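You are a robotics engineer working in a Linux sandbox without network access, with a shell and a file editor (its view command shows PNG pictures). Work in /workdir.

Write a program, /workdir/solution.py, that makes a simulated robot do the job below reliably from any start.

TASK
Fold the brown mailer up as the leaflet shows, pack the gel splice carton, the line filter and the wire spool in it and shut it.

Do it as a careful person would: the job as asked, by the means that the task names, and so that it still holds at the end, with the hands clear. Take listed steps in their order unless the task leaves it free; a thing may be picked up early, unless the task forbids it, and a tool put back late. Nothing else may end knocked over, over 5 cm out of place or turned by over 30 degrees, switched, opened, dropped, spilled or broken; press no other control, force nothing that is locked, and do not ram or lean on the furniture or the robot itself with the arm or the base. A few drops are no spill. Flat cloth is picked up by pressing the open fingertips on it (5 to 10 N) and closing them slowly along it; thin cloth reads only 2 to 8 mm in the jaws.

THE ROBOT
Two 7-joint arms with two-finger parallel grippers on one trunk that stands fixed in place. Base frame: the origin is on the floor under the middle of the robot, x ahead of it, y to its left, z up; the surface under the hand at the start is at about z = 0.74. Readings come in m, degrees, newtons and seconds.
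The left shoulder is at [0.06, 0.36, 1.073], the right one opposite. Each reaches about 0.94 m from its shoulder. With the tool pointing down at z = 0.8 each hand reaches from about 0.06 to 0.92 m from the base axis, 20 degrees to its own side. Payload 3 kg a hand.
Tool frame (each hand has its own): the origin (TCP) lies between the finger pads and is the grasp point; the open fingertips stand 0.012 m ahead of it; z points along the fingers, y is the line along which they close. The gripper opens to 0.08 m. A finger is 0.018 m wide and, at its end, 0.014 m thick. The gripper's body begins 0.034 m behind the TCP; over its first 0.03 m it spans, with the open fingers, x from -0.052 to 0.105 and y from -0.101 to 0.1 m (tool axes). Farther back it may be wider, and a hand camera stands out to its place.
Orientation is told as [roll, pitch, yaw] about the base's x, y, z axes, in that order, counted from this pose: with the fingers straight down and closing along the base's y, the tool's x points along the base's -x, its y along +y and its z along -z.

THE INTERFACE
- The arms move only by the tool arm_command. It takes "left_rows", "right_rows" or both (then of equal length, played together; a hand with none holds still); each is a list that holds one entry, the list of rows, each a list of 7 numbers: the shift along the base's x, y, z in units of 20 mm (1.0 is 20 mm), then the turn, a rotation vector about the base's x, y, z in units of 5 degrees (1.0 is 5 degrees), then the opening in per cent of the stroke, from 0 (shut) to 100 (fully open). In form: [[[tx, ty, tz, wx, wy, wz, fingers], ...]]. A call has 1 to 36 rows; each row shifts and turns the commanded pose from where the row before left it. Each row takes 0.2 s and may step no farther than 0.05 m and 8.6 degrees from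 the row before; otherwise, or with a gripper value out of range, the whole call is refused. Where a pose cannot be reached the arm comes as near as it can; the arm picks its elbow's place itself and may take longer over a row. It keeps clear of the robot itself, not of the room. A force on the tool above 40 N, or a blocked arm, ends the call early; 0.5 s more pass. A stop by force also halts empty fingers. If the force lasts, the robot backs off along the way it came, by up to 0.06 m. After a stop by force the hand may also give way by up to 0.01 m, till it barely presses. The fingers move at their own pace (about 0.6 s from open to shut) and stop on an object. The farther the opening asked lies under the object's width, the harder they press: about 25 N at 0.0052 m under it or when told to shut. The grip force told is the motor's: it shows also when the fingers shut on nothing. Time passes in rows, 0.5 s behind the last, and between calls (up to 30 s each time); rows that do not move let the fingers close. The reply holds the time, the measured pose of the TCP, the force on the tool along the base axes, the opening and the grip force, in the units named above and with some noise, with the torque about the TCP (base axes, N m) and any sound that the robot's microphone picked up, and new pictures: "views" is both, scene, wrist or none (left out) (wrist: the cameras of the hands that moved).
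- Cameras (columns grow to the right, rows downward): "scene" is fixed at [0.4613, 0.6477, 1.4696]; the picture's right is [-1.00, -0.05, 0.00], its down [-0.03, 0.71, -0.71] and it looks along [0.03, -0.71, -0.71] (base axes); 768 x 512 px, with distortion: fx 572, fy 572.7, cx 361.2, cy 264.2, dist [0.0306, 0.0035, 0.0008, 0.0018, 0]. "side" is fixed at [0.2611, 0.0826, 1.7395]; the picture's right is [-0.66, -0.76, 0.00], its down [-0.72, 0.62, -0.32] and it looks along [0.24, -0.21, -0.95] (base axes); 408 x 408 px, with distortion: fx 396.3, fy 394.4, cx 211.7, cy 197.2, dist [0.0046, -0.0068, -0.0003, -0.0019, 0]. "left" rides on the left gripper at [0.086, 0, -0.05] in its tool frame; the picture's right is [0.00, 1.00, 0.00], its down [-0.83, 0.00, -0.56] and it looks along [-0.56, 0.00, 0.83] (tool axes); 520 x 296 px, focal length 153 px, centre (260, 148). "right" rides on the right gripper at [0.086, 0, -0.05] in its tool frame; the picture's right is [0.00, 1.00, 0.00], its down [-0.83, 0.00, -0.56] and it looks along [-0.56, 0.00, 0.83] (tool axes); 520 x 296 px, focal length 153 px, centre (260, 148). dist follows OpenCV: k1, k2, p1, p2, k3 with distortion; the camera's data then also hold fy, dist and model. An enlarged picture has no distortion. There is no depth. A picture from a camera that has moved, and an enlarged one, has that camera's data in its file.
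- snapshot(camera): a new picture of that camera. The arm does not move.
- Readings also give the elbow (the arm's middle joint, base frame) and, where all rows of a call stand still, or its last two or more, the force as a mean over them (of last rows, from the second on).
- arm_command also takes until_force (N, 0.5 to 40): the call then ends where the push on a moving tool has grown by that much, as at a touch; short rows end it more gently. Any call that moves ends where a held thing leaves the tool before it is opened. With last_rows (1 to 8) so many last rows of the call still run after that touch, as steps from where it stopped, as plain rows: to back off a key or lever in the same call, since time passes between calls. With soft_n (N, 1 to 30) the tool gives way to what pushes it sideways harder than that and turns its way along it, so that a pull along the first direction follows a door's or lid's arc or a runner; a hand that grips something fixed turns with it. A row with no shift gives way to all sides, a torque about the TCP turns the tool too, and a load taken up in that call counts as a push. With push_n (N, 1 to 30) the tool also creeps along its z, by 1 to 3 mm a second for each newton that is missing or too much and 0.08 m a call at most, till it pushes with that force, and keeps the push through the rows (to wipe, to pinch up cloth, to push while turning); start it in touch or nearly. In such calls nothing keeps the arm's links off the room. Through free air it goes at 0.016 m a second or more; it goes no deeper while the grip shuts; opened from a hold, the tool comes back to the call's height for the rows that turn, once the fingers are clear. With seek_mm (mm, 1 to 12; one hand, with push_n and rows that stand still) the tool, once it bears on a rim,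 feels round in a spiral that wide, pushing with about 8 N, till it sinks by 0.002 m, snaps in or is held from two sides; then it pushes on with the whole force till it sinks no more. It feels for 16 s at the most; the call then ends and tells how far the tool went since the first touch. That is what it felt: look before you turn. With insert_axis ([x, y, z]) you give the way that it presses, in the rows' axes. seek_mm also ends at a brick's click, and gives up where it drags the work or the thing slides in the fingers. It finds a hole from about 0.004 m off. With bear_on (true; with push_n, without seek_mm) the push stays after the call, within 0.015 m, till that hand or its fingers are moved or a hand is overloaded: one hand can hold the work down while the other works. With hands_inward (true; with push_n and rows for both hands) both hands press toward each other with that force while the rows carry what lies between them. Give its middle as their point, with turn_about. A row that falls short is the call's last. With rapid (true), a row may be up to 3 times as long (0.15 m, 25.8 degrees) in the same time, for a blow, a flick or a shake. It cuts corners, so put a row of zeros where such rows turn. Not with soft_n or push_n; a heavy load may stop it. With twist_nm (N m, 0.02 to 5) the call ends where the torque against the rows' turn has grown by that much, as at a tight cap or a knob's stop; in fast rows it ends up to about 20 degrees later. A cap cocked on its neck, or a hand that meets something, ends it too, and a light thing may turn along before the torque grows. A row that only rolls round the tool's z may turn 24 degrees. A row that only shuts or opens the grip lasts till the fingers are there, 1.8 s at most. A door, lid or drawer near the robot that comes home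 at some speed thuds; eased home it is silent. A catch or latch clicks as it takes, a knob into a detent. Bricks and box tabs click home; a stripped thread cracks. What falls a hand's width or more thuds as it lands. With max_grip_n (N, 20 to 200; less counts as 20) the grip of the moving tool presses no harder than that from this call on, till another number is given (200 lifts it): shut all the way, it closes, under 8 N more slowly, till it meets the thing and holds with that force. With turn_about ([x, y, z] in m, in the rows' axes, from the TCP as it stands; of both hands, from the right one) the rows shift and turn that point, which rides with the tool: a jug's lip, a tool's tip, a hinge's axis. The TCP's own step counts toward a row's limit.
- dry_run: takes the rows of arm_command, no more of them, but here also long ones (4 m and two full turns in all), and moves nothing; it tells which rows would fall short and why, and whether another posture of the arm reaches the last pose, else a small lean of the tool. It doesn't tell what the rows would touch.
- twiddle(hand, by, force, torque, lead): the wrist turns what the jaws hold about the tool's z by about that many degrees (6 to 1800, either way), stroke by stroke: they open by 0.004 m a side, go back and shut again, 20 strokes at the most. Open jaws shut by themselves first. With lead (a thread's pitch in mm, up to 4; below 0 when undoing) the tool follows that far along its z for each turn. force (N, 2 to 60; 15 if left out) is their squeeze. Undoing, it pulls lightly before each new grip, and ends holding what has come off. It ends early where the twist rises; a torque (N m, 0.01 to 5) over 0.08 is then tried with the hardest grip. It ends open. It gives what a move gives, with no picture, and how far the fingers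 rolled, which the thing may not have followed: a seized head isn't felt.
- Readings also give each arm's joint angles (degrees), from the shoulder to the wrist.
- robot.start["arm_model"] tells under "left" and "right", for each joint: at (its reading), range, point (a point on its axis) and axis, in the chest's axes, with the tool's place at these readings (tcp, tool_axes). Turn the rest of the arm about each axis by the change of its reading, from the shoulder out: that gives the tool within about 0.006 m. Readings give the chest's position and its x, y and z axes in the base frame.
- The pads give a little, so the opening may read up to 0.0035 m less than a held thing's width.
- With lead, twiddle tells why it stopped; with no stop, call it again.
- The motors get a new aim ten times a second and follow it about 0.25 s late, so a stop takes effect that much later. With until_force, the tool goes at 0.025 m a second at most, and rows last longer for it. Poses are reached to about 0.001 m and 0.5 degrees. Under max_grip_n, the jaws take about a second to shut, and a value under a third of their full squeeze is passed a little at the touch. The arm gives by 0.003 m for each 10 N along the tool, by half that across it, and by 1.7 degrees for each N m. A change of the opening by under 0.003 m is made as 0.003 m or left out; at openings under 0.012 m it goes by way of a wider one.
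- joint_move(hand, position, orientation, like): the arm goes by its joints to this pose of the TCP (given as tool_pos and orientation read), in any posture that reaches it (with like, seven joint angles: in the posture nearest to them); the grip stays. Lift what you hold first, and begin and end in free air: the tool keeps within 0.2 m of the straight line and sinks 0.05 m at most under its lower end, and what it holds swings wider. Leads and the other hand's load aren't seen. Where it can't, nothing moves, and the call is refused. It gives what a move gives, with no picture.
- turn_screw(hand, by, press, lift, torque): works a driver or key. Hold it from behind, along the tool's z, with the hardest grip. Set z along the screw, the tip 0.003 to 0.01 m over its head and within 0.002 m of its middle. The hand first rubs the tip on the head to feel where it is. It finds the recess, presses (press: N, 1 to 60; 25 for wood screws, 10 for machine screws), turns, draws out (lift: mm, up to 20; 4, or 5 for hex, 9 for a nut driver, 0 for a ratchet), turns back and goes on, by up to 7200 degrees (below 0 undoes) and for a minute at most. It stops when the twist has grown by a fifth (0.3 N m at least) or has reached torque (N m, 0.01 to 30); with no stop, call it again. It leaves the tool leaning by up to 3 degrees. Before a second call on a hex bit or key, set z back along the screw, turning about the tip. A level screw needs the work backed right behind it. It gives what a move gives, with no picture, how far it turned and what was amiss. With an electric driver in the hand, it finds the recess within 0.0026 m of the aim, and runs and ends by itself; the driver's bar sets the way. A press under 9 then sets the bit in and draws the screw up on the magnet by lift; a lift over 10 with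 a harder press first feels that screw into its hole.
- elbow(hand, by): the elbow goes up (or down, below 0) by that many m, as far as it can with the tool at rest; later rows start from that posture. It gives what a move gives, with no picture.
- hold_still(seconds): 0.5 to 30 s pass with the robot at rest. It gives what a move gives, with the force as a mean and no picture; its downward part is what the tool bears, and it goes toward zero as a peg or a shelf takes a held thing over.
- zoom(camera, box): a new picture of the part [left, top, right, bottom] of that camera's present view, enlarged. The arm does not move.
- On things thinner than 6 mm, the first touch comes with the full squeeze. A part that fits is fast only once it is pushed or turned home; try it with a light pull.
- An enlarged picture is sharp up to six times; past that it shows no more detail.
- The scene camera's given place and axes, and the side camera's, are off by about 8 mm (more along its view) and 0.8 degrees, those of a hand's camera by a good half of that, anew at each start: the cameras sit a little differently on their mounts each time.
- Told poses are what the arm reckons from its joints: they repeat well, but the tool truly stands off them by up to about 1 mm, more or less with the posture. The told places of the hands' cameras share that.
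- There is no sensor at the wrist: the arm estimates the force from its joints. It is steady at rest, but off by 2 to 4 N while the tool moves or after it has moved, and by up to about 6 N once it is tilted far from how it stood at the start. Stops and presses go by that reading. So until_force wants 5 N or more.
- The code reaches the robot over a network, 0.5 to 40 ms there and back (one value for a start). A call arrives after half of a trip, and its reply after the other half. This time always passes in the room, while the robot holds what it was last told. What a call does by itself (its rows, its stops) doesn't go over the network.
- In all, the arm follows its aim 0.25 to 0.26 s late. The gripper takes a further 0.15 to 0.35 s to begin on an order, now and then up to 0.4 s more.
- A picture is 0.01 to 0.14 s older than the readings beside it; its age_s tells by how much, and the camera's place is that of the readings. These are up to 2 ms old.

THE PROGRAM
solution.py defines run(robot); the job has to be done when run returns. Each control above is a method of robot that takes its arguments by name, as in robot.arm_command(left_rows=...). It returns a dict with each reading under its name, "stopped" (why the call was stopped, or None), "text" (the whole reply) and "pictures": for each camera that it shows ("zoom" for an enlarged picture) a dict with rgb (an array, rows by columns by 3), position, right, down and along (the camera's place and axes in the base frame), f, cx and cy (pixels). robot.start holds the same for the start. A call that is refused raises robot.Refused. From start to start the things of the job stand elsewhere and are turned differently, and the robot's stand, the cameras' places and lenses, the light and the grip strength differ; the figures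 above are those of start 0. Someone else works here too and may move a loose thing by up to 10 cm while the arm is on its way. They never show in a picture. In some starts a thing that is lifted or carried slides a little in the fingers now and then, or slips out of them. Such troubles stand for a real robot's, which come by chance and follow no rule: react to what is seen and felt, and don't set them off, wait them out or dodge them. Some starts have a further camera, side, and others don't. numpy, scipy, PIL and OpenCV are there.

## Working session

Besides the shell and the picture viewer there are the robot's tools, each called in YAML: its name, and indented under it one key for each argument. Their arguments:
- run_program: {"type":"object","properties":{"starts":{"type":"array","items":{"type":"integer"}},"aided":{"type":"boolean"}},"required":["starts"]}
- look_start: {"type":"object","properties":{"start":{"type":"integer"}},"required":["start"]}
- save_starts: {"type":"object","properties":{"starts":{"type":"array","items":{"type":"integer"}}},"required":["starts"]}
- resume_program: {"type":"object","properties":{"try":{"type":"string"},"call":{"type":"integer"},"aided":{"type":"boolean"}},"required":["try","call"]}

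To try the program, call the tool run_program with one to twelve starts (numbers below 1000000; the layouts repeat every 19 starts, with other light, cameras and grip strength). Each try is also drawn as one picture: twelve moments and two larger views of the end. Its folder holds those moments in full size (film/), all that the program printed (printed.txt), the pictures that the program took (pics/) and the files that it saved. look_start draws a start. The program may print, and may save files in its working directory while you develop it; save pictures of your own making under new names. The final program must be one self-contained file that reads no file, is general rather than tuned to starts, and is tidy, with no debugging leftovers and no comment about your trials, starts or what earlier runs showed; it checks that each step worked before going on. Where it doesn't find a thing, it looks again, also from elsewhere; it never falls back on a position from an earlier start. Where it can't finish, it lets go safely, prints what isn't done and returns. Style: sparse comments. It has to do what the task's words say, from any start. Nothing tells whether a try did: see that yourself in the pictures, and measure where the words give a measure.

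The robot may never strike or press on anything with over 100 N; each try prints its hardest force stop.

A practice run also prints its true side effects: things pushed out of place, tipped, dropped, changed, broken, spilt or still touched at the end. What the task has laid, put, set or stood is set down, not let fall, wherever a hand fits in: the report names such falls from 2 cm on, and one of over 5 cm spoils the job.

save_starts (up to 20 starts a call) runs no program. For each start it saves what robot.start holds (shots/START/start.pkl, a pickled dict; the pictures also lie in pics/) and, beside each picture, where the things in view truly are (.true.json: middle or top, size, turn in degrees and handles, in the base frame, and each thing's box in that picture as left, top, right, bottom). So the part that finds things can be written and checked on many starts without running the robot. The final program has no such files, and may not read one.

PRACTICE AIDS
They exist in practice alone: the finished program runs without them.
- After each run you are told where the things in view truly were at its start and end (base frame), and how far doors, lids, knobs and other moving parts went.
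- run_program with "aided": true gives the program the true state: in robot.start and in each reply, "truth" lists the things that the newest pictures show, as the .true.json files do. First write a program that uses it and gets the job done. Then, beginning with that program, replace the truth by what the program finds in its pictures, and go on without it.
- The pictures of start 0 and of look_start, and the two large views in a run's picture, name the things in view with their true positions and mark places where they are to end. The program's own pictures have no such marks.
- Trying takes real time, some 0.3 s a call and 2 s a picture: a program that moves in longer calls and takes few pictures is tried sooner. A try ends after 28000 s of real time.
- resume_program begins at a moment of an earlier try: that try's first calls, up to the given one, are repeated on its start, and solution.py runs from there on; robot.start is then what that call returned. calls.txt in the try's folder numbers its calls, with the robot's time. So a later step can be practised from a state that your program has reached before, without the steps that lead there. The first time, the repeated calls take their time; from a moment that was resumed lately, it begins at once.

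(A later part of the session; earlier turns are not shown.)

```bash
cd /workdir; cat src/a_core.py src/b_vision.py
```

```text
"""Folds the brown mailer, packs the three parts and shuts it.

Lengths are mm and angles degrees. The mailer's frame has its origin on the table under the
middle of the base, y toward the lid, x to the right and z up.
"""
from collections import namedtuple
from contextlib import suppress

import cv2
import numpy as np
from scipy.optimize import least_squares
from scipy.spatial.transform import Rotation

X, Y, Z = np.eye(3)
DOWN = np.diag([-1.0, 1.0, -1.0])
HANDS = ('left', 'right')
SIDE = {'left': -1, 'right': 1}
OTHER = {'left': 'right', 'right': 'left'}
TABLE = 740.0
ELBOW_UP = [8, -28, 6, 160, 4, 47, -35]
ELBOW_BACK = [-35, -42, 50, 160, 39, 56, -62]

Pose = namedtuple('Pose', 'p R gap', defaults=(None, None, None))
STILL = Pose()


class Trouble(Exception):
    """A step did not work."""


def sin(a):
    return np.sin(np.radians(a))


def cos(a):
    return np.cos(np.radians(a))


def unit(v):
    return np.asarray(v, float) / np.linalg.norm(v)


def turn(rotvec):
    return Rotation.from_rotvec(np.radians(rotvec)).as_matrix()


def rotvec(R):
    return Rotation.from_matrix(R).as_rotvec(degrees=True)


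def wrap(a, period=360):
    return (a + period / 2) % period - period / 2


def steps(a, b, step):
    """Values from a (left out) to b, at most step apart."""
    return np.linspace(a, b, max(1, int(np.ceil(abs(b - a) / step))) + 1)[1:]


def blend(a, b, angle):
    return a * cos(angle) + b * sin(angle)


class Frame:
    """A frame on the table; a mirrored one lets the left hand do what is written for the right."""

    def __init__(self, origin, axes):
        self.origin, self.axes = np.asarray(origin, float), axes

    @classmethod
    def on_table(cls, x, y, yaw):
        return cls((x, y, TABLE), turn(yaw * Z))

    @property
    def yaw(self):
        return np.degrees(np.arctan2(self.axes[1, 0], self.axes[0, 0]))

    def side(self, hand):
        return Frame(self.origin, self.axes * [SIDE[hand], 1, 1])

    def turned(self, pivot, by):
        R = turn(by)
        return Frame(self.point(pivot - R @ pivot), self.axes @ R)

    def point(self, p):
        return self.origin + np.asarray(p, float) @ self.axes.T

    def local(self, p):
        return (np.asarray(p, float) - self.origin) @ self.axes

    def pose(self, tcp, up, camera, gap=None):
        """up points from the fingertips to the wrist, camera toward the hand camera's side."""
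        z = -unit(self.axes @ up)
        x = self.axes @ camera
        x = unit(x - z * (x @ z))
        return Pose(self.point(tcp), np.c_[x, np.cross(z, x), z], gap)

    def tips(self, at, up, camera, gap=None):
        return self.pose(np.asarray(at, float) + 12 * unit(up), up, camera, gap)


def backed(pose, by, gap=None):
    """The pose drawn back along the fingers."""
    return Pose(pose.p - by * pose.R[:, 2], pose.R, pose.gap if gap is None else gap)


def shifted(pose, by, gap=None):
    return Pose(pose.p + by, pose.R, pose.gap if gap is None else gap)


class Arms:
    MID_YAW = {'left': -63, 'right': 55}
    SHOULDER = {'left': np.array([60, 360, 1073]), 'right': np.array([60, -360, 1073])}

    def __init__(self, robot):
        self.robot, self.last = robot, robot.start
        self.aim = {h: self.measured(h)._replace(gap=min(80, self.width(h))) for h in HANDS}
        self.clicks = 0
        self.unsure = set()

    def measured(self, hand):
        R = Rotation.from_euler('xyz', self.last[hand + '_orientation'], degrees=True).as_matrix()
        return Pose(1000 * np.array(self.last[hand + '_tool_pos']), R @ DOWN)

    def width(self, hand):
        return 1000 * self.last[hand + '_width']

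    def force(self, hand):
        return np.array(self.last[hand + '_contact_force'])

    def holds(self, hand):
        return self.width(hand) > self.aim[hand].gap + 1.5

    def note(self, reply):
        self.last = reply
        self.clicks += 'click' in reply['text']

    def resync(self, hand):
        """After a stop or a press the aim is where the tool stands, less the arm's give."""
        p, R, _ = self.measured(hand)
        f, z = self.force(hand), R[:, 2]
        self.aim[hand] = Pose(p - 0.15 * (f + z * (z @ f)), R, self.aim[hand].gap)
        self.unsure.add(hand)

    def plan(self, paths, step, swing):
        """Rows that take each hand through its poses, the hands keeping time with each other."""
        aim = dict(self.aim)
        rows = {h: [] for h in paths}
        for i in range(max(map(len, paths.values()))):
            legs = {}
            for h, path in paths.items():
                goal = path[i] if i < len(path) else STILL
                goal = Pose(*(old if new is None else new for old, new in zip(aim[h], goal)))
                legs[h] = goal.p - aim[h].p, rotvec(goal.R @ aim[h].R.T), np.clip(goal.gap / 0.8, 0, 100)
                aim[h] = goal
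            size = max(max(np.linalg.norm(d) / step, np.linalg.norm(r) / swing) for d, r, _ in legs.values())
            n = max(1, int(np.ceil(size - 1e-6)))
            for h, (d, r, gap) in legs.items():
                rows[h] += [[float(v) for v in (*d / n / 20, *r / n / 5, gap)]] * n
        return rows, aim

    def move(self, paths, step=40, swing=8, **options):
        """Plays the paths; tells whether they ran to their end."""
        rows, self.aim = self.plan(paths, step, swing)
        count = len(rows[next(iter(rows))])
        for i in range(0, count, 36):
            self.note(self.robot.arm_command(**{h + '_rows': [r[i:i + 36]] for h, r in rows.items()}, **options))
            short, stopped = 'out of reach' in self.last['text'], self.last['stopped']
            if short or stopped or 'push_n' in options:
                for h in rows:
                    self.resync(h)
                if short:
                    raise Trouble('a pose is out of reach')
                if stopped and ('limit' in stopped or 'block' in stopped):
                    raise Trouble('a hand ran into something')
                return not stopped
        return True

    def go(self, hand, *path, **options):
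        return self.move({hand: path}, **options)

    def insist(self, hand, *path, **options):
        """Like go, for moves in which the fingers may lose touch with what they squeeze."""
        for _ in range(6):
            if self.go(hand, *path, **options):
                return
            if 'held thing' not in self.last['stopped']:
                break
        raise Trouble('the %s hand is held up' % hand)

    def grip(self, hand, gap):
        self.go(hand, Pose(gap=gap), STILL, STILL)

    def press(self, hand, force):
        """Lowers the hand onto what lies just under it and keeps bearing on that."""
        if self.go(hand, shifted(self.aim[hand], -14 * Z), step=1.5, until_force=6):
            raise Trouble('nothing was felt under the %s hand' % hand)
        self.lean_on(hand, force)

    def lean_on(self, hand, force, rows=8, gap=None):
        """Pushes straight down, and goes on doing so till the hand is moved."""
        self.insist(hand, *[Pose(gap=gap)] * rows, push_n=force, bear_on=True, insert_axis=[0, 0, -1])

    def bear_down(self, hand, force):
        for _ in range(8):
            missing = force - self.force(hand)[2]
            if missing < 2:
                break
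            self.go(hand, shifted(self.aim[hand], -min(2, 0.2 * missing) * Z), STILL, STILL)

    def wait(self, seconds):
        self.note(self.robot.hold_still(seconds=seconds))

    def yaw_and_lean(self, hand, R):
        up = -R[:, 2]
        axis = np.cross(Z, up)
        lean = axis / max(np.linalg.norm(axis), 1e-9) * np.degrees(np.arccos(np.clip(up[2], -1, 1)))
        flat = turn(-lean) @ R @ DOWN
        yaw = np.degrees(np.arctan2(flat[1, 0], flat[0, 0]))
        return self.MID_YAW[hand] + wrap(yaw - self.MID_YAW[hand]), lean

    def reach(self, hand, pose):
        return np.linalg.norm(pose.p - 207 * pose.R[:, 2] - self.SHOULDER[hand], axis=-1)

    def strained(self, hand, pose, room=0):
        """Whether the wrist would lie too near to the shoulder, or too far from it."""
        return abs(self.reach(hand, pose) - 552) > 230 - room

    def eased(self, hand, pose):
        away = unit(np.cross(Z, pose.p - self.SHOULDER[hand])) * np.sign(552 - self.reach(hand, pose))
        for _ in range(20):
            if self.strained(hand, pose, 6):
                pose = pose._replace(R=turn(2 * away) @ pose.R)
        return pose

    def arc(self, hand, start, goal):
        """A straight way along which the wrist turns the way round that its joints allow."""
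        (a, u), (b, v) = self.yaw_and_lean(hand, start.R), self.yaw_and_lean(hand, goal.R)
        shares = steps(0, 1, 1 / max(1, abs(b - a) / 23, np.linalg.norm(v - u) / 23, np.linalg.norm(goal.p - start.p) / 140))
        return [self.eased(hand, Pose(start.p + t * (goal.p - start.p), turn(u + t * (v - u)) @ turn((a + t * (b - a)) * Z) @ DOWN, goal.gap))
                for t in shares]

    def drift(self, hand, posture):
        off = np.subtract(self.last[hand + '_joint angles'], posture)
        return abs(off[2] - off[0]) / 2

    def set_posture(self, hand, pose, like):
        """Goes to the pose by the joints: left to drift, the elbow would bring later moves up against their ends."""
        angles = Rotation.from_matrix(pose.R @ DOWN).as_euler('xyz', degrees=True)
        with suppress(self.robot.Refused):
            self.note(self.robot.joint_move(hand=hand, position=(pose.p / 1000).tolist(), orientation=angles.tolist(), like=like))
            self.unsure.add(hand)

    def travel(self, goals):
        """Moves through free air; goals holds a list of poses for each hand."""
        unsure = self.unsure & set(goals)
        if unsure:
            self.wait(0.5)
            self.aim.update({h: self.measured(h)._replace(gap=self.aim[h].gap) for h in unsure})
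            self.unsure -= unsure
        paths = {}
        for h, poses in goals.items():
            paths[h] = [q for a, b in zip([self.aim[h], *poses], poses) for q in self.arc(h, a, b)]
        self.move(paths, step=48, swing=8.4)


Panel = namedtuple('Panel', 'parent outward hinge outline')


def cut_blank():
    """The flat blank's panels, parents first; each folds up about a hinge that far along outward."""
    def symmetric(*half):
        return np.array([*half, *[(-x, y) for x, y in half[::-1] if x]])

    panels = {
        'base': Panel(None, None, 0, symmetric((88.3, -51.5), (88.3, 51.5))),
        'front': Panel('base', -Y, 51.5, symmetric((85, -51.5), (85, -117.7), (11.3, -117.7), (8, -109.7), (0, -106.4))),
        'back': Panel('base', Y, 51.5, symmetric((85, 51.5), (85, 118.4))),
        'lid': Panel('back', Y, 118.4, symmetric((77.1, 118.4), (77.1, 218))),
        'tuck': Panel('lid', Y, 218, symmetric((72, 218), (72, 257), (69, 268), (61, 276), (50, 278.4)))}
    ear = np.array([(85, 53.5), (127, 54), (131.8, 58.5), (131.8, 100), (106, 115.2), (85, 115.3)])
    wing = np.array([(77.1, 121), (100, 128), (120, 145.5), (134.4, 162.5), (134.4, 191), (77.1, 211)])
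    for hand, s in SIDE.items():
        def strip(a, b, near, far):
            return np.array([(a, -near), (b, -far), (b, far), (a, near)])

        for name, parent, hinge, outline in (
                ('front ear', 'front', 85, ear * [1, -1]), ('back ear', 'back', 85, ear), ('wing', 'lid', 77.1, wing),
                ('outer', 'base', 88.3, strip(88.3, 155.2, 52.5, 52.5)), ('top', hand + ' outer', 155.2, strip(155.2, 162.1, 48, 48)),
                ('inner', hand + ' top', 162.1, strip(162.1, 226.5, 48, 45.5))):
            panels[hand + ' ' + name] = Panel(parent, s * X, hinge, outline * [s, 1])
    return panels


PANELS = cut_blank()
BLANK_MIDDLE = np.array([0, 43.0, 0])
Table = namedtuple('Table', 'frame left right')
Match = namedtuple('Match', 'names points uv normals offset found')
Fit = namedtuple('Fit', 'box folds agree')
Part = namedtuple('Part', 'name length width height tint stripes')
CARTON = Part('gel splice carton', 66, 44, 17, 'blue', (('blue', -11), ('white', 19)))
FILTER = Part('line filter', 56, 36, 18, 'white', (('white', -15), ('white', 15)))
SPOOL = Part('wire spool', 50, 50, 17, 'red', (('red', -9), ('red', 9)))
PARTS = (CARTON, FILTER, SPOOL)


def panel_frames(box, folds):
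    frames = {}
    for name, (parent, outward, hinge, _) in PANELS.items():
        frames[name] = frames.get(parent, box)
        if folds.get(name):
            frames[name] = frames[name].turned(hinge * outward + 1.5 * Z, folds[name] * np.cross(outward, Z))
    return frames


def at_height(points, z):
    return np.c_[points, np.full(len(points), z)]


def along_outline(outline, spacing):
    """Evenly spaced points on a polygon, with the direction of its side at each."""
    points, ways = [], []
    for a, b in zip(outline, np.roll(outline, -1, 0)):
        n = max(1, int(np.linalg.norm(b - a) / spacing))
        points += [a + (b - a) * (i + 0.5) / n for i in range(n)]
        ways += [unit(b - a)] * n
    return np.array(points), np.array(ways)


def corners(*spans):
    return np.array(np.meshgrid(*spans), float).reshape(len(spans), -1).T


def sample(image, uv):
    """The image's values at these pixels; 0 outside it."""
    image, count = np.asarray(image, np.float32), uv[..., 0].size
    rows = np.resize(uv.astype(np.float32), (count // 1024 + 1, 1024, 2))
    values = cv2.remap(image, rows, None, cv2.INTER_LINEAR).reshape(-1, *image.shape[2:])
    return values[:count].reshape(uv.shape[:-1] + image.shape[2:])


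def fill(mask, uv, value=1):
    cv2.fillPoly(mask, [np.round(8 * np.clip(uv, -9000, 9000)).astype(np.int32)], value, shift=3)


class Eye:
    """What is learnt of a hand camera: the shift and turn that correct its told place, and how it shows the table."""

    def __init__(self):
        self.mount, self.table = np.zeros(6), None


class View:
    """A hand camera's picture, less what the fingers and the other hand hide."""
    HAND = (((-14, 14), (-66, 66), (-34, 14)), ((-54, 34), (-104, 104), (-110, -32)),
            ((0, 108), (-20, 20), (-110, -32)), ((-60, 60), (-60, 60), (-300, -100)))
    FINGER_SLOPE = 0.34

    def __init__(self, picture, eye, other=None):
        self.told = Frame(1000 * np.array(picture['position']), np.c_[picture['right'], picture['down'], picture['along']])
        self.f, self.centre = picture['f'], np.array([picture['cx'], picture['cy']]) - 0.5
        self.rgb = picture['rgb'].astype(np.float32)
        self.mount = eye.mount
        self.shape = self.rgb.shape[:2]
        self.pixels = np.dstack(np.meshgrid(np.arange(self.shape[1]), np.arange(self.shape[0])))
        self.clear = (self.pixels[..., 1] < self.centre[1] + self.FINGER_SLOPE * self.f).astype(np.uint8)
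        for spans in self.HAND if other else ():
            block = Frame(other.p, other.R).point(corners(*spans))
            if self.camera().local(block)[:, 2].min() > 5:
                fill(self.clear, cv2.convexHull(self.project(block).astype(np.float32))[:, 0], 0)
        self.unhidden = self.clear.copy()
        self.balance(eye)

    def balance(self, eye):
        """Tells each pixel's colour against the table's, which is the commonest near-grey in the picture."""
        logs = np.log(self.rgb + 8)
        mix = np.array([[1, 0, -1], [-0.5, 1, -0.5], [1 / 3, 1 / 3, 1 / 3]], np.float32)
        tones = logs @ mix.T
        spot = self.on_plane(self.pixels)
        near = tones[(self.clear > 0) & (np.abs(spot[..., 0] - 580) < 300) & (np.abs(spot[..., 1]) < 400)]
        if eye.table is None:
            eye.table = np.median(near[(np.abs(near[:, 0]) < 0.3) & (near[:, 2] > np.log(60))], 0)
        table = eye.table
        for _ in range(3):
            grey = near[(np.abs(near - table) < (0.1, 0.05, 0.4)).all(1)]
            table = np.median(grey, 0) if len(grey) > 3000 else table
        self.tones = tones - table
        warm, green, light = np.moveaxis(self.tones, 2, 0)
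        self.grey = (np.abs(warm) < 0.18) & (np.abs(green) < 0.1) & (light > -0.8)
        self.card = np.clip(warm / 0.45, 0, 1) * np.clip(2 + 10 * green, 0, 1)
        self.tints = {'red': (green < -0.2) & (warm > 0.45), 'blue': (warm < -0.42) & (light < -0.2),
                      'white': (np.abs(warm) < 0.25) & self.labelled(light.astype(np.float32))}

    def labelled(self, light):
        """A white label is lighter than the table around it; in the hand's shadow only its print shows."""
        def window(mm):
            return np.ones((max(3, int(mm * self.f / (self.told.origin[2] - TABLE)) | 1),) * 2, np.uint8)

        bare, size = (self.grey & (self.clear > 0)).astype(np.float32), window(160).shape
        around = cv2.blur(light * bare, size) / (cv2.blur(bare, size) + 0.01)
        strokes = cv2.morphologyEx(cv2.GaussianBlur(light, (0, 0), 0.7), cv2.MORPH_BLACKHAT, window(10)) > 0.1
        return (light > around + 0.08) | (cv2.dilate(strokes.astype(np.uint8), window(10)) > 0)

    def keep_to(self, table):
        """Leaves out what is not seen against the table: the floor is as brown as the card."""
        x, y, _ = np.moveaxis(table.frame.local(self.on_plane(self.pixels)), 2, 0)
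        self.clear &= (y > 3) & (x < table.right - 3) & (x > table.left - 70)
        return self

    def camera(self, mount=None):
        mount = self.mount if mount is None else mount
        return Frame(self.told.point(mount[:3]), self.told.axes @ turn(mount[3:]))

    def project(self, points, mount=None):
        p = self.camera(mount).local(points)
        return self.centre + self.f * p[..., :2] / np.maximum(p[..., 2:], 1)

    def on_plane(self, uv, height=0):
        camera = self.camera()
        slopes = (uv - self.centre) / self.f
        rays = np.concatenate([slopes, np.ones_like(slopes[..., :1])], -1) @ camera.axes.T
        return camera.origin + rays * (TABLE + height - camera.origin[2]) / np.minimum(rays[..., 2:], -1e-3)

    def silhouette(self, box, folds):
        mask = np.zeros(self.shape, np.uint8)
        for name, frame in panel_frames(box, folds).items():
            for z in (0, 1.5, 3):
                fill(mask, self.project(frame.point(at_height(PANELS[name].outline, z))))
        return mask

    def misfit(self, box, folds):
        """How many pixels speak against the mailer standing so."""
        mask = self.silhouette(box, folds)
        near = cv2.dilate(mask, np.ones((121, 121))) & self.clear
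        wrong = near & np.where(mask, self.grey, self.card > 0.6)
        return int(cv2.morphologyEx(wrong.astype(np.uint8), cv2.MORPH_OPEN, np.ones((3, 3))).sum())

    def find_steps(self, image, uv, normals, reach):
        """Along each normal: how far away the image drops most steeply, and by how much."""
        offsets = np.arange(-2 * np.ceil(reach) - 5, 2 * np.ceil(reach) + 6) / 2
        profile = sample(image, uv[:, None] + offsets[:, None] * normals[:, None])
        kernel = np.array([[1, 2, 3, 3, 0, -3, -3, -2, -1]], np.float32) / 9
        drop = cv2.filter2D(profile, -1, kernel)[:, 4:-4]
        offsets = offsets[4:-4]
        best = 1 + np.argmax((drop - 0.25 * np.abs(offsets) / reach)[:, 1:-1], 1)
        a, b, c = (drop[np.arange(len(uv)), best + i] for i in (-1, 0, 1))
        return offsets[best] + 0.25 * np.clip((a - c) / np.minimum(a - 2 * b + c, -1e-6), -2, 2), b

    def match_outline(self, box, folds, reach):
        """Pairs the points of the mailer's outline that should show against the table with the edges seen."""
        frames, mask = panel_frames(box, folds), self.silhouette(box, folds)
        names, points, uv, ways = [], [], [], []
        for name, panel in PANELS.items():
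            flat, way = along_outline(panel.outline, 5)
            faces = [at_height(flat, z) for z in (0, 3)]
            low, high = (self.project(frames[name].point(face)) for face in faces)
            side = self.project(frames[name].point(faces[0] + at_height(way, 0))) - low
            normal = side[:, ::-1] * [1, -1] / np.linalg.norm(side, axis=1, keepdims=True).clip(1e-9)
            for n in (normal, -normal):
                upper = (((high - low) * n).sum(1) > 0)[:, None]
                names += [name] * len(flat)
                points.append(np.where(upper, faces[1], faces[0]))
                uv.append(np.where(upper, high, low))
                ways.append(n)
        names, points, uv, normals = np.array(names), np.vstack(points), np.vstack(uv), np.vstack(ways)
        beyond = uv[:, None] + np.array([1.5, 3, 4.5])[:, None] * normals[:, None]
        keep = (sample(mask, beyond).max(1) < 0.5) & (sample(mask, uv - 2 * normals) > 0.5)
        keep &= (sample(self.clear, uv - 3 * normals) > 0.99) & (sample(self.clear, beyond[:, 2]) > 0.99)
        names, points, uv, normals = names[keep], points[keep], uv[keep], normals[keep]
        if not keep.any():
            raise Trouble('the mailer is not in view')
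        scale = self.f / np.linalg.norm(box.origin - self.told.origin)
        offset, drop = self.find_steps(self.card, uv, normals, max(2, reach * scale))
        return Match(names, points, uv + offset[:, None] * normals, normals / scale, offset / scale, drop > 0.35)


def fit_mailer(views, box, folds, loose=None, calibrate=False, reaches=(20, 14, 9, 6, 4, 3)):
    """Moves the mailer, its loose folds (name: spread) and perhaps the camera's mount till the outline lies on the edges seen."""
    loose = loose or {}
    spread = np.array([100, 100, 50, *loose.values(), *([4, 4, 4, 0.5, 0.5, 0.5] if calibrate else [])], float)

    def state(v):
        moved = Frame(box.point([v[0], v[1], 0]), box.axes @ turn(v[2] * Z))
        return moved, {**folds, **{n: folds.get(n, 0) + d for n, d in zip(loose, v[3:])}}, v[-6:] if calibrate else None

    def errors(v, matches):
        moved, bent, mount = state(v)
        frames = panel_frames(moved, bent)
        origins, axes = (np.array([getattr(f, key) for f in frames.values()]) for key in ('origin', 'axes'))
        out = []
        for view, (index, m) in zip(views, matches):
            points = origins[index] + np.einsum('nij,nj->ni', axes[index], m.points)
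            out.append(((view.project(points, mount) - m.uv) * m.normals).sum(1)[m.found])
        return np.concatenate(out)

    v = np.zeros(len(spread))
    for reach in reaches:
        matches = [view.match_outline(*state(v)[:2], reach) for view in views]
        matches = [(np.array([list(PANELS).index(n) for n in m.names]), m) for m in matches]
        for _ in range(3):
            e = errors(v, matches)
            slopes = np.array([errors(v + 0.01 * d, matches) - e for d in np.eye(len(v))]).T / 0.01
            weight = 0.2 / (1 + (4 * e / reach) ** 2)
            v -= np.linalg.solve(slopes.T * weight @ slopes + np.diag(spread ** -2), slopes.T * weight @ e + v / spread ** 2)
        if calibrate:
            views[0].mount[:] = v[-6:]
    moved, bent, _ = state(v)
    matches = [view.match_outline(moved, bent, 4) for view in views]
    return Fit(moved, bent, np.concatenate([m.found & (np.abs(m.offset) < 2.5) for m in matches]).mean())


def seen(views, images, points):
    """The mean of the views' images at these points; 0 where none of them sees the point."""
    total = count = 0
    for view, image in zip(views, images):
        value, clear = np.moveaxis(sample(np.dstack([image, view.clear]), view.project(points)), -1, 0)
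        total, count = total + value * (clear > 0.99), count + (clear > 0.99)
    return total / np.maximum(count, 1)


def scan(score, centre, radius, step, yaws):
    """The best frame, and its score, among a grid of places and turns."""
    places = centre + at_height(corners(*[np.arange(-radius, radius + 1, step)] * 2), 0)
    scores = np.array([score(places[:, None], turn(yaw * Z)) for yaw in yaws])
    i, j = np.unravel_index(scores.argmax(), scores.shape)
    return Frame(places[j], turn(yaws[i] * Z)), scores[i, j]


def find_table(views):
    """The bare table top: a frame on its front edge with y away from the robot, and its two ends."""
    cells = np.dstack(np.broadcast_arrays(*np.meshgrid(np.arange(150, 900, 4), np.arange(-700, 700, 4)), TABLE))
    grey = (seen(views, [v.grey for v in views], cells) > 0.6).astype(np.uint8)
    grey = cv2.morphologyEx(grey, cv2.MORPH_OPEN, np.ones((5, 5)))
    rows = np.flatnonzero(grey.any(1))
    if len(rows) < 60:
        raise Trouble('the table is not in view')
    x, y, _ = cells[rows, grey[rows].argmax(1)].T
    lines = corners(np.arange(150, 550, 2), np.arange(-0.3, 0.3, 0.005))
    a, b = lines[(np.abs(x - lines[:, :1] - lines[:, 1:] * y) < 4).sum(1).argmax()]
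    frame = fit_edge(views, Frame.on_table(a, 0, -90 - np.degrees(np.arctan(b))))
    x, y, _ = frame.local(cells[grey > 0]).T
    count, bins = np.histogram(x[(y > 10) & (y < 330)], np.arange(-700, 700, 8))
    return Table(frame, *bins[np.flatnonzero(count > 0.3 * count.max())[[0, -1]] + (0, 1)])


def fit_edge(views, frame):
    line = at_height(corners(np.arange(-450, 450, 5), [0]), 0)
    for reach in (4, 2):
        found = []
        for view in views:
            uv, inner = (view.project(frame.point(line + d)) for d in (0, Y))
            normals = (uv - inner) / np.linalg.norm(uv - inner, axis=1, keepdims=True).clip(1e-9)
            offset, drop = view.find_steps(view.grey, uv, normals, reach)
            keep = (drop > 0.7) & (sample(view.clear, uv + 5 * normals) * sample(view.clear, uv - 5 * normals) > 0.99)
            found.append(frame.local(view.on_plane(uv + offset[:, None] * normals))[keep])
        x, y, _ = np.vstack(found).T
        if len(x) < 20 or np.ptp(x) < 300:
            break
        a, b = least_squares(lambda v: v[0] + v[1] * x - y, (0, 0), loss='cauchy').x
        frame = Frame(frame.point(a * Y), frame.axes @ turn(np.degrees(np.arctan(b)) * Z))
    return frame


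def search_mailer(views, guess, folds, radius, swing):
    """Roughly where the mailer, so folded, covers the brown in the views and leaves the rest free."""
    inside, outside = [], []
    for name, frame in panel_frames(guess, folds).items():
        outline = PANELS[name].outline
        points, ways = along_outline(outline, 40)
        out = 12 * ways[:, ::-1] * [1, -1] * np.sign(cv2.contourArea(outline.astype(np.float32), True))
        inside.append(frame.point(at_height(points - out, 1.5)))
        outside.append(frame.point(at_height(points + out, 1.5)))
    inside, outside = np.vstack(inside), np.vstack(outside)
    if folds:
        rim = sample(views[0].silhouette(guess, folds), views[0].project(outside)) == 0
    else:
        rim = np.array([not covered(guess.local(p)) for p in outside])
    points = guess.local(np.vstack([inside[rim], outside[rim]])) - BLANK_MIDDLE
    votes = [np.sign(view.card - 0.45) for view in views]

    def score(places, R):
        return seen(views, votes, places + points @ R.T) @ np.repeat([1, -1], rim.sum())

    middle, _ = scan(score, guess.point(BLANK_MIDDLE), radius, 14, guess.yaw + np.arange(-swing, swing + 1, 7.5))
    middle, _ = scan(score, middle.origin, 16, 4, middle.yaw + np.arange(-8, 9, 2))
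    return Frame(middle.point(-BLANK_MIDDLE), middle.axes)


def covered(point):
    return any(cv2.pointPolygonTest(p.outline.astype(np.float32), tuple(point[:2]), False) >= 0 for p in PANELS.values())


def top_outline(part, grow=0):
    if part is SPOOL:
        angles = np.arange(0, 360, 15)
        return at_height((part.width / 2 + grow) * np.c_[cos(angles), sin(angles)], part.height)
    points, ways = along_outline(corners((-0.5, 0.5), (-0.5, 0.5))[[0, 1, 3, 2]] * [part.length, part.width], 7)
    return at_height(points + grow * ways[:, ::-1] * [1, -1], part.height)


def shows(view, part, places, R):
    """The share of the part's colours that is seen on its top, if it lies so."""
    lines = [(tint, at_height(corners(np.linspace(-0.3, 0.3, 9) * part.length * (0.7 if part is SPOOL else 1), [y]), part.height))
             for tint, y in part.stripes]
    return np.mean([sample(view.tints[tint], view.project(places + line @ R.T)).mean(-1) for tint, line in lines], 0)


def find_part(views, part, allowed, centre, radius):
    """The frame under a part's middle, x along its length, and how well the part fits there."""
    images = [view.tints[part.tint] for view in views]
    disc = at_height(corners(*[np.arange(-15, 16, 6)] * 2), part.height)
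    ring = top_outline(SPOOL, 25)
    places = centre + at_height(corners(*[np.arange(-radius, radius + 1, 5)] * 2), 0)
    inside, around = (seen(views, images, places[:, None] + points).mean(1) for points in (disc, ring))
    share = (inside - around) * allowed(places)
    found = [(None, 0)]
    while share.max() > 0.3 and len(found) < 5:
        rough = places[share.argmax()]
        view = max(views, key=lambda v: (sample(v.clear, v.project(rough + ring)).mean().round(1), -np.linalg.norm(v.told.origin - rough)))
        found.append(fit_part(view, part, rough))
        share *= np.linalg.norm(places - rough, axis=1) > 40
    return max(found, key=lambda f: f[1])


def fit_part(view, part, rough):
    blur = max(1.5, 1.2 * np.linalg.norm(view.told.origin - rough) / view.f)
    inner, outer = (top_outline(part, d - 5.5 * (part is SPOOL)) for d in (-blur, blur))

    def outline(places, R):
        a, b = (sample(view.tones, view.project(places + points @ R.T)) for points in (inner, outer))
        step = {CARTON: np.linalg.norm(a - b, axis=2), FILTER: (a - b)[..., 2], SPOOL: (a - b)[..., 0]}[part]
        return (step / (np.abs(step) + 0.25)).mean(1) + 0.25 * shows(view, part, places, R)

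    turns = {CARTON: 360, FILTER: 180, SPOOL: 0}[part]
    place, _ = scan(outline, rough, 20, 2, np.arange(0, turns + 1, 5))
    return scan(outline, place.origin, 3, 0.75, place.yaw + (np.arange(-5, 6) if turns else np.zeros(1)))
```

```bash
cd /workdir; cat src/c_look.py src/d_place.py
```

```text
class Looker:
    """Keeps track of the table, the mailer and the parts."""
    ZOOM = [110, 0, 410, 200]

    def __init__(self, robot):
        self.robot, self.arms = robot, Arms(robot)
        self.eyes = {hand: Eye() for hand in HANDS}
        self.table = self.box = None
        self.folds, self.places = {}, {}

    def done(self, fold):
        return self.folds.get(fold, 0) > 60

    def view(self, hand):
        picture = self.robot.zoom(camera=hand, box=self.ZOOM)['pictures']['zoom']
        view = View(picture, self.eyes[hand], self.arms.measured(OTHER[hand]))
        return view.keep_to(self.table) if self.table else view

    def level(self, hand, at):
        return Frame(at, self.table.frame.axes).side(hand)

    def rest(self, hand):
        at = self.box.point(BLANK_MIDDLE)
        return self.level(hand, [max(at[0], 440), *at[1:]]).pose((310, -63, 240), Z, X - Y)

    def over(self, hand, pose):
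        """Takes the hand above the pose by a way that stays high."""
        aim, high = self.arms.aim[hand], TABLE + 240
        way = [shifted(aim, (high - aim.p[2]) * Z), shifted(pose, (high - pose.p[2]) * Z)]
        self.arms.travel({hand: [*way, pose] if self.folds and np.linalg.norm((aim.p - pose.p)[:2]) > 60 else [pose]})

    def retire(self, hand, posture=ELBOW_UP):
        rest = self.rest(hand)
        if np.linalg.norm(self.arms.aim[hand].p - rest.p) > 30:
            self.over(hand, rest)
        if self.arms.drift(hand, posture) > 12:
            self.arms.set_posture(hand, rest, posture)

    def use(self, hand):
        self.retire(OTHER[hand])
        if self.arms.drift(hand, ELBOW_UP) > 40:
            self.retire(hand)

    def look(self, hand, at, bearing, height=260, gap=None):
        """Bearing 0 looks from the robot's side, 90 from the hand's own side."""
        toward = blend(-Y, X, bearing)
        self.arms.travel({hand: [self.level(hand, at).pose((0.6 * height - 56) * toward + height * Z, Z, toward, gap)]})
        return self.view(hand)

    def survey(self):
        """Finds the table, the blank and the parts, and learns each camera's mount from three views of the blank."""
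        for x in (500, 440, 560):
            self.table = None
            self.arms.travel({h: [Frame.on_table(x, 0, -90).side(h).pose((180, 0, 440), blend(Z, Y, 15), -Y, 80)] for h in HANDS})
            wide = {hand: self.view(hand) for hand in HANDS}
            views = list(wide.values())
            self.table = table = find_table(views)
            middle = Frame(table.frame.point(((table.left + table.right) / 2, 180, 0)), table.frame.axes)
            self.box = search_mailer([view.keep_to(table) for view in views], middle, {}, 240, 180)
            if all(self.calibrate(hand, wide[hand]) for hand in HANDS):
                for view in views:
                    view.clear = view.unhidden.copy()
                self.table = find_table(views)
                return [view.keep_to(self.table) for view in views]
        raise Trouble('the flat blank is not found')

    def calibrate(self, hand, wide):
        self.arms.travel({OTHER[hand]: [self.rest(OTHER[hand])]})
        views = [wide] + [self.look(hand, self.box.point(BLANK_MIDDLE), bearing) for bearing in (-20, 100)]
        fit = fit_mailer(views, self.box, {}, calibrate=True)
        if fit.agree < 0.85:
            self.eyes[hand].mount[:] = 0
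            return False
        self.box = fit.box
        return True

    def read(self, view, made):
        """The mailer as the view shows it; the folds just made may have sprung back."""
        def fit_from(box, folds):
            return fit_mailer([view], box, folds, {name: 6 for name, angle in folds.items() if angle % 90})

        folds = {**self.folds, **made}
        fit = fit_from(self.box, folds)
        if fit.agree < 0.8:
            rough = search_mailer([view], self.box, folds, 140, 45 if folds else 180)
            fit = max(fit, fit_from(rough, folds), key=lambda f: f.agree)
        for name in made:
            trials = [{**fit.folds, name: angle} for angle in np.linspace(self.folds.get(name, 0), made[name], 6)[:-1]]
            best = min(trials, key=lambda trial: view.misfit(fit.box, trial))
            if view.misfit(fit.box, best) < 0.8 * view.misfit(fit.box, fit.folds) - 60:
                fit = fit_from(fit.box, best)
        return fit

    def locate(self, hand, bearings=(90, 50, 125), made=None):
        """Measures where the mailer stands and how its folds are set; returns the view."""
        at = self.box.point(40 * Z if self.done('back') else BLANK_MIDDLE)
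        for bearing in bearings:
            view = self.look(hand, at, bearing)
            fit = self.read(view, made or {})
            if fit.agree >= 0.65:
                self.box, self.folds = fit.box, {name: angle for name, angle in fit.folds.items() if angle}
                return view
        raise Trouble('the mailer does not look as it should')

    def expect(self, hand, made):
        self.locate(hand, made=made)
        for name, angle in made.items():
            if self.folds.get(name, 0) < angle - 12:
                raise Trouble('the %s fold does not hold' % name)

    def sees_inside(self, part, hand):
        """The filter shows only as a gap in the brown of its side of the floor."""
        floor = at_height(corners(np.arange(-72, -12 if part is FILTER else 72, 2), np.arange(-44, 45, 2)), 20)
        for bearings in ((90, 50), (70, 50), (110, 125)):
            view = self.locate(hand, bearings)
            mask = view.card < 0.5 if part is FILTER else view.tints[part.tint]
            if 4 * sample(mask, view.project(self.box.point(floor))).sum() > 500:
                return True
        return False

    def allowed(self, part):
        """Where on the table the part may be looked for."""
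        def test(points):
            x, y, _ = self.table.frame.local(points).T
            free = (y > 5) & (y < 450) & (x > self.table.left - 40) & (x < self.table.right)
            if self.done('back'):
                free &= (np.abs(self.box.local(points)[:, :2]) > (100, 62)).any(1)
            if part is FILTER and CARTON in self.places:
                free &= np.linalg.norm(points - self.places[CARTON].origin, axis=1) > 36
            return free
        return test

    def spot(self, part, views, near=None):
        """Notes where the views show the part, and tells whether they do."""
        centre, radius = (self.table.frame.point(220 * Y), 500) if near is None else (near, 130)
        place, fit = find_part(views, part, self.allowed(part), centre, radius)
        if fit > 0.7:
            self.places[part] = place
        return fit > 0.7

    def seek(self, part):
        """Looks the whole table over for the part."""
        for y, x in ((120, 250), (330, 250), (220, 60)):
            for hand in HANDS[::1 if part is SPOOL else -1]:
                self.use(hand)
                view = self.look(hand, self.level(hand, self.table.frame.origin).point((x, y, 0)), 60)
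                if self.spot(part, [view]):
                    return
        raise Trouble('the %s is not found' % part.name)


Push = namedtuple('Push', 'hand finger poses')
Grasp = namedtuple('Grasp', 'pose square possible')
Hold = namedtuple('Hold', 'hand p R square')
LEAFLET = 475
STAND = 190
SCOOP_DEPTH = 101


def flat(points):
    return points[..., 0] + 1j * points[..., 1]


def spatial(points, z=0):
    return np.stack(np.broadcast_arrays(points.real, points.imag, z), -1)


BLANK_POINTS = np.concatenate([flat(along_outline(p.outline, 20)[0]) for p in PANELS.values()])
BLANK_HULL = flat(cv2.convexHull(np.vstack([p.outline for p in PANELS.values()]).astype(np.float32))[:, 0])


class Pusher:
    """Plans fingertip pushes on the flat blank's edges.

    Points are complex numbers in the table's frame, and a pose is the blank's origin and its turn (radians).
    """
    CENTRE, SPREAD = 54j, 142
    EDGES = [(200 - 46.5j, 1j), (200 + 46.5j, -1j), (226.5 - 25j, -1), (226.5 + 25j, -1), (131.8 - 80j, -1), (131.8 + 82j, -1),
             (62 - 117.7j, 1j), (30 - 117.7j, 1j), (72 + 242j, -1), (30 + 278.4j, -1j), (278.4j, -1j)]

    def __init__(self, table, arms, goal):
        self.table, self.arms, self.goal = table, arms, goal

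    def placed(self, origin, angle):
        miss = origin + 55 * np.exp(1j * angle) - 55 - self.goal
        return abs(miss.real) < 22 and abs(miss.imag) < 4 and abs(angle) < np.radians(5)

    def cost(self, origin, angle):
        miss = origin + self.CENTRE * (np.exp(1j * angle) - 1) - self.goal
        return np.sqrt((miss.real / 3) ** 2 + miss.imag ** 2 + (self.SPREAD * wrap(angle, 2 * np.pi)) ** 2)

    def overstep(self, origin, angle):
        hull = origin[:, None] + np.exp(1j * angle)[:, None] * BLANK_HULL
        near = max(-80, STAND - self.table.frame.origin[0])
        out = [near - hull.imag, hull.imag - LEAFLET + 10, self.table.left - 40 - hull.real, hull.real - self.table.right - 30]
        drift = abs((origin + self.CENTRE * np.exp(1j * angle) - self.goal).real) - 45
        return np.max(out, (0, 2)).clip(0) + drift.clip(0)

    def options(self, origin, angle):
        """A steady push turns the blank about a fixed point, set by the lever about its centre of friction."""
        travel = np.r_[-9, 0:20:2, 20:250:10]
        for point, normal in self.EDGES + [(-np.conj(p), -np.conj(n)) for p, n in self.EDGES]:
            for slant in (-0.2, 0, 0.2):
                lever, force = point - self.CENTRE, normal * np.exp(1j * slant)
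                spin = (np.conj(lever) * force).imag / self.SPREAD ** 2 + 1e-9
                pivot = self.CENTRE + 1j * force / spin
                turned = spin * travel.clip(0) / abs(force + 1j * spin * lever)
                heading = np.exp(1j * (angle + turned))
                origins = origin + np.exp(1j * angle) * pivot - heading * pivot
                inward = heading * normal
                finger = origins + heading * point - inward * (14 * abs(inward.real) + 9 * abs(inward.imag) - travel.clip(None, 0))
                yield finger, origins, angle + turned

    def best(self, origin, angle):
        choices = []
        for finger, origins, angles in self.options(origin, angle):
            hand = 'right' if finger[0].real > origin.real else 'left'
            tcp = self.table.frame.point(spatial(finger, 13))
            barred = self.arms.strained(hand, Pose(tcp, DOWN), 18) | (tcp[:, 0] < STAND + 15) | (finger.imag > LEAFLET - 30)
            barred |= SIDE[hand] * (finger - origins).real < -110
            over = self.overstep(origins, angles)
            cost = self.cost(origins, angles) + 4 * (np.maximum.accumulate(over) - over[0]) + 1e6 * barred.cumsum()
            n = 3 + cost[2:].argmin()
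            choices.append((cost[n - 1], Push(hand, finger[:n], list(zip(origins[:n], wrap(angles[:n], 2 * np.pi))))))
        return min(choices, key=lambda c: c[0])[1]

    def plan(self, origin, angle):
        pushes = []
        while not self.placed(origin, angle) and len(pushes) < 14:
            pushes.append(self.best(origin, angle))
            origin, angle = pushes[-1].poses[-1]
        return pushes


def gripper_blocks(gap):
    """Boxes in the tool's frame that hold the fingers, the body, the camera and the wrist."""
    half = gap / 2
    blocks = [((-21, 21), (-100, 100), (-64, -34)), ((-52, 32), (-100, 100), (-110, -42)), ((0, 102), (-16, 16), (-110, -35)),
              ((-55, 55), (-55, 55), (-300, -100))]
    for s in (-1, 1):
        blocks += [((-9, 9), sorted((s * half, s * (half + 14))), (-8, 12)), ((-11, 11), sorted((s * half, s * (half + 26))), (-34, -8))]
    return np.array(blocks, float)


def clearance(pose, obstacles):
    blocks, points = gripper_blocks(pose.gap), Frame(pose.p, pose.R).local(obstacles)[:, None]
    out = np.maximum(blocks[..., 0] - points, points - blocks[..., 1])
    return (np.linalg.norm(out.clip(0), axis=2) + out.max(2).clip(None, 0)).min()


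class Placer(Looker):
    """Brings the blank to the table's edge and handles the parts."""

    def side_of(self, point):
        return 'right' if self.table.frame.local(point)[0] > self.goal.real else 'left'

    def obstacles(self, but):
        points = [self.table.frame.point([(x, LEAFLET + z / 2, z) for x in range(-240, 280, 10) for z in range(0, 240, 20)])]
        points += [place.point(top_outline(part, grow)) for part, place in self.places.items() if part is not but for grow in (0, -10)]
        for name, frame in panel_frames(self.box, self.folds).items():
            outline = frame.point(at_height(along_outline(PANELS[name].outline, 8)[0], 1.5))
            points.append(outline[outline[:, 2] > TABLE + 8])
        return np.vstack(points)

    def grasp_on(self, part, place, hand):
        """The best grasp, and whether it is square: upright, across the part's width and not beyond its middle."""
        obstacles, choices = self.obstacles(part), []
        for angle in range(0, 360, 30 if part is SPOOL else 90):
            yaw = wrap(place.yaw + angle)
            across = part is SPOOL or angle % 180 == 0
            gap = min(80, (part.width if across else part.length) + 16)
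            for shift in (-6, 0, -13, 7, 14) if across and part is not SPOOL else (0,):
                for lean in (0, -12, 12, -24, 24, -36) if abs(yaw - 45 * SIDE[hand]) <= 110 else ():
                    frame = Frame.on_table(*place.origin[:2], yaw)
                    pose = frame.tips((shift, 0, 8.5), blend(Z, -X, lean), -X, gap)
                    flaws = 3 * (not across) + abs(lean) / 6 + abs(shift + 6) / 14 + abs(yaw - 40 * SIDE[hand]) / 200
                    score = min(clearance(pose, obstacles), 5) * 3 - flaws - 100 * self.arms.strained(hand, shifted(pose, 15 * Z))
                    choices.append((score, pose, across and not lean and shift <= 0))
        score, pose, square = max(choices, key=lambda c: c[0])
        return Grasp(pose, square, score > -25)

    def take(self, part):
        """Looks at the part from close by, grips it and makes sure that it is held."""
        arms = self.arms
        for _ in range(6):
            place = self.places[part]
            hand = self.side_of(place.origin)
            hover = self.grasp_on(part, place, hand).pose
            self.use(hand)
            self.over(hand, shifted(hover, 115 * Z))
            if not self.spot(part, [self.view(hand)], place.origin):
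                self.seek(part)
                continue
            place = self.places[part]
            grasp, square, possible = self.grasp_on(part, place, hand)
            if not possible or np.linalg.norm(grasp.p - hover.p) > 25 or np.linalg.norm(rotvec(grasp.R @ hover.R.T)) > 40:
                continue
            arms.travel({hand: [shifted(grasp, 60 * Z), shifted(grasp, 28 * Z)]})
            if arms.go(hand, grasp, step=4, until_force=10):
                width = part.width if grasp.gap < part.width + 17 else part.length
                arms.grip(hand, width - 6)
                if abs(arms.width(hand) - width + 1.3) < 2.8:
                    return Hold(hand, place.local(grasp.p), place.axes.T @ grasp.R, square)
                arms.grip(hand, grasp.gap)
            arms.go(hand, shifted(arms.aim[hand], 25 * Z), step=15)
        raise Trouble('the %s cannot be gripped' % part.name)

    def holding(self, hold, place, lift=0):
        """The hand's pose with the held part at that place."""
        return Pose(place.point(hold.p + lift * Z), place.axes @ hold.R)

    def bare_place(self, part, hold, busy):
        """A place clear of the busy points where the held part can be set down and taken squarely."""
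        arms, frame, hand = self.arms, self.table.frame, hold.hand
        spots = flat(corners(np.arange(self.table.left + 20, self.table.right - 42, 10), np.arange(50, LEAFLET - 45, 10)))
        room = abs(spots[:, None] - busy).min(1)
        for other, place in self.places.items():
            if other is not part:
                room = np.minimum(room, abs(spots - flat(frame.local(place.origin))) - 25)
        score = room.clip(None, 100) - 0.04 * abs(spots - flat(frame.local(self.places[part].origin)))
        obstacles = self.obstacles(part)
        yaw = min(frame.yaw + np.arange(90, 450, 30 if part is SPOOL else 180),
                  key=lambda yaw: abs(arms.yaw_and_lean(hand, turn(yaw * Z) @ hold.R)[0] - 10 * SIDE[hand]))
        for spot in spots[np.argsort(-score)]:
            place = Frame.on_table(*frame.point(spatial(spot))[:2], yaw)
            down = self.holding(hold, place)._replace(gap=arms.aim[hand].gap + 20)
            if not any(arms.strained(hand, pose, 40) for pose in (down, down._replace(R=DOWN))) and clearance(down, obstacles) > 8:
                return place
        raise Trouble('there is no room for the %s' % part.name)

    def set_aside(self, part, hold, busy):
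        arms, hand = self.arms, hold.hand
        place = self.bare_place(part, hold, busy)
        arms.go(hand, shifted(arms.aim[hand], 30 * Z), step=15)
        if arms.holds(hand):
            arms.travel({hand: [self.holding(hold, place, 30)]})
        if arms.holds(hand):
            arms.go(hand, self.holding(hold, place, 14), step=15)
            arms.go(hand, self.holding(hold, place, 0.5), step=3, until_force=8)
            self.places[part] = place
        arms.grip(hand, arms.aim[hand].gap + 20)
        arms.go(hand, shifted(arms.aim[hand], 40 * Z), step=20)
        self.over(hand, shifted(arms.aim[hand], 75 * Z))
        if not self.spot(part, [self.view(hand)], self.places[part].origin):
            self.seek(part)

    def work_zone(self):
        """Where the blank and the fingertips will sweep over the table while it is folded."""
        hands = np.array([240, 265, 285, 285 + 25j, 285 - 25j, 180 + 86j, 170 + 125j, 160 - 85j])
        points = np.r_[BLANK_POINTS, hands, -hands.conj()]
        return np.concatenate([points + self.goal.real + 1j * y for y in np.linspace(SCOOP_DEPTH, self.depth, 4)])

    def place_blank(self):
        """Pushes the blank till its front wall overhangs the table's edge, first moving what lies in its way."""
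        arms, frame = self.arms, self.table.frame
        pusher, parked = Pusher(self.table, arms, self.goal), []
        for _ in range(30):
            pushes = pusher.plan(flat(frame.local(self.box.origin)), np.radians(wrap(self.box.yaw - frame.yaw)))
            busy = np.concatenate([self.work_zone(), *[push.finger for push in pushes],
                                   *[o + np.exp(1j * a) * BLANK_POINTS for push in pushes for o, a in push.poses[::3]]])
            blocking = [part for part, place in self.places.items() if parked.count(part) < 2
                        and abs(flat(frame.local(place.origin)) - busy).min() < part.length / 2 + 22]
            if blocking:
                parked.append(blocking[0])
                self.set_aside(blocking[0], self.take(blocking[0]), busy)
                self.use(self.side_of(self.box.origin))
                self.locate(self.side_of(self.box.origin), (0, 60, 100))
            elif pushes:
                self.push(pushes[0])
                self.locate(pushes[0].hand, (0, 60, 100))
            else:
                return
        raise Trouble('the blank does not come to the table edge')

    def push(self, push):
        arms, hand = self.arms, push.hand
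        way = [self.table.frame.tips(p, Z, -Y, 0) for p in spatial(push.finger, 1)]
        self.use(hand)
        arms.travel({hand: [shifted(way[0], 70 * Z), shifted(way[0], 30 * Z)]})
        arms.go(hand, shifted(way[0], 12 * Z), step=10)
        clear = arms.go(hand, shifted(way[0], 5 * Z), step=3, until_force=8) and arms.go(hand, way[0], step=1, until_force=8)
        if clear or arms.measured(hand).p[2] < way[0].p[2] + 1:
            arms.go(hand, *[shifted(pose, Z * (not clear)) for pose in way], step=5, until_force=14)
        arms.go(hand, shifted(arms.aim[hand], 30 * Z), step=15)

    def set_up(self):
        views = self.survey()
        table = self.table
        self.goal = np.clip((table.left + table.right) / 2 - 35, -25, 25) + 1j * SCOOP_DEPTH
        self.depth = np.clip(440 - table.frame.origin[0], 78, 170)
        for part in PARTS:
            if not self.spot(part, views):
                self.seek(part)
```

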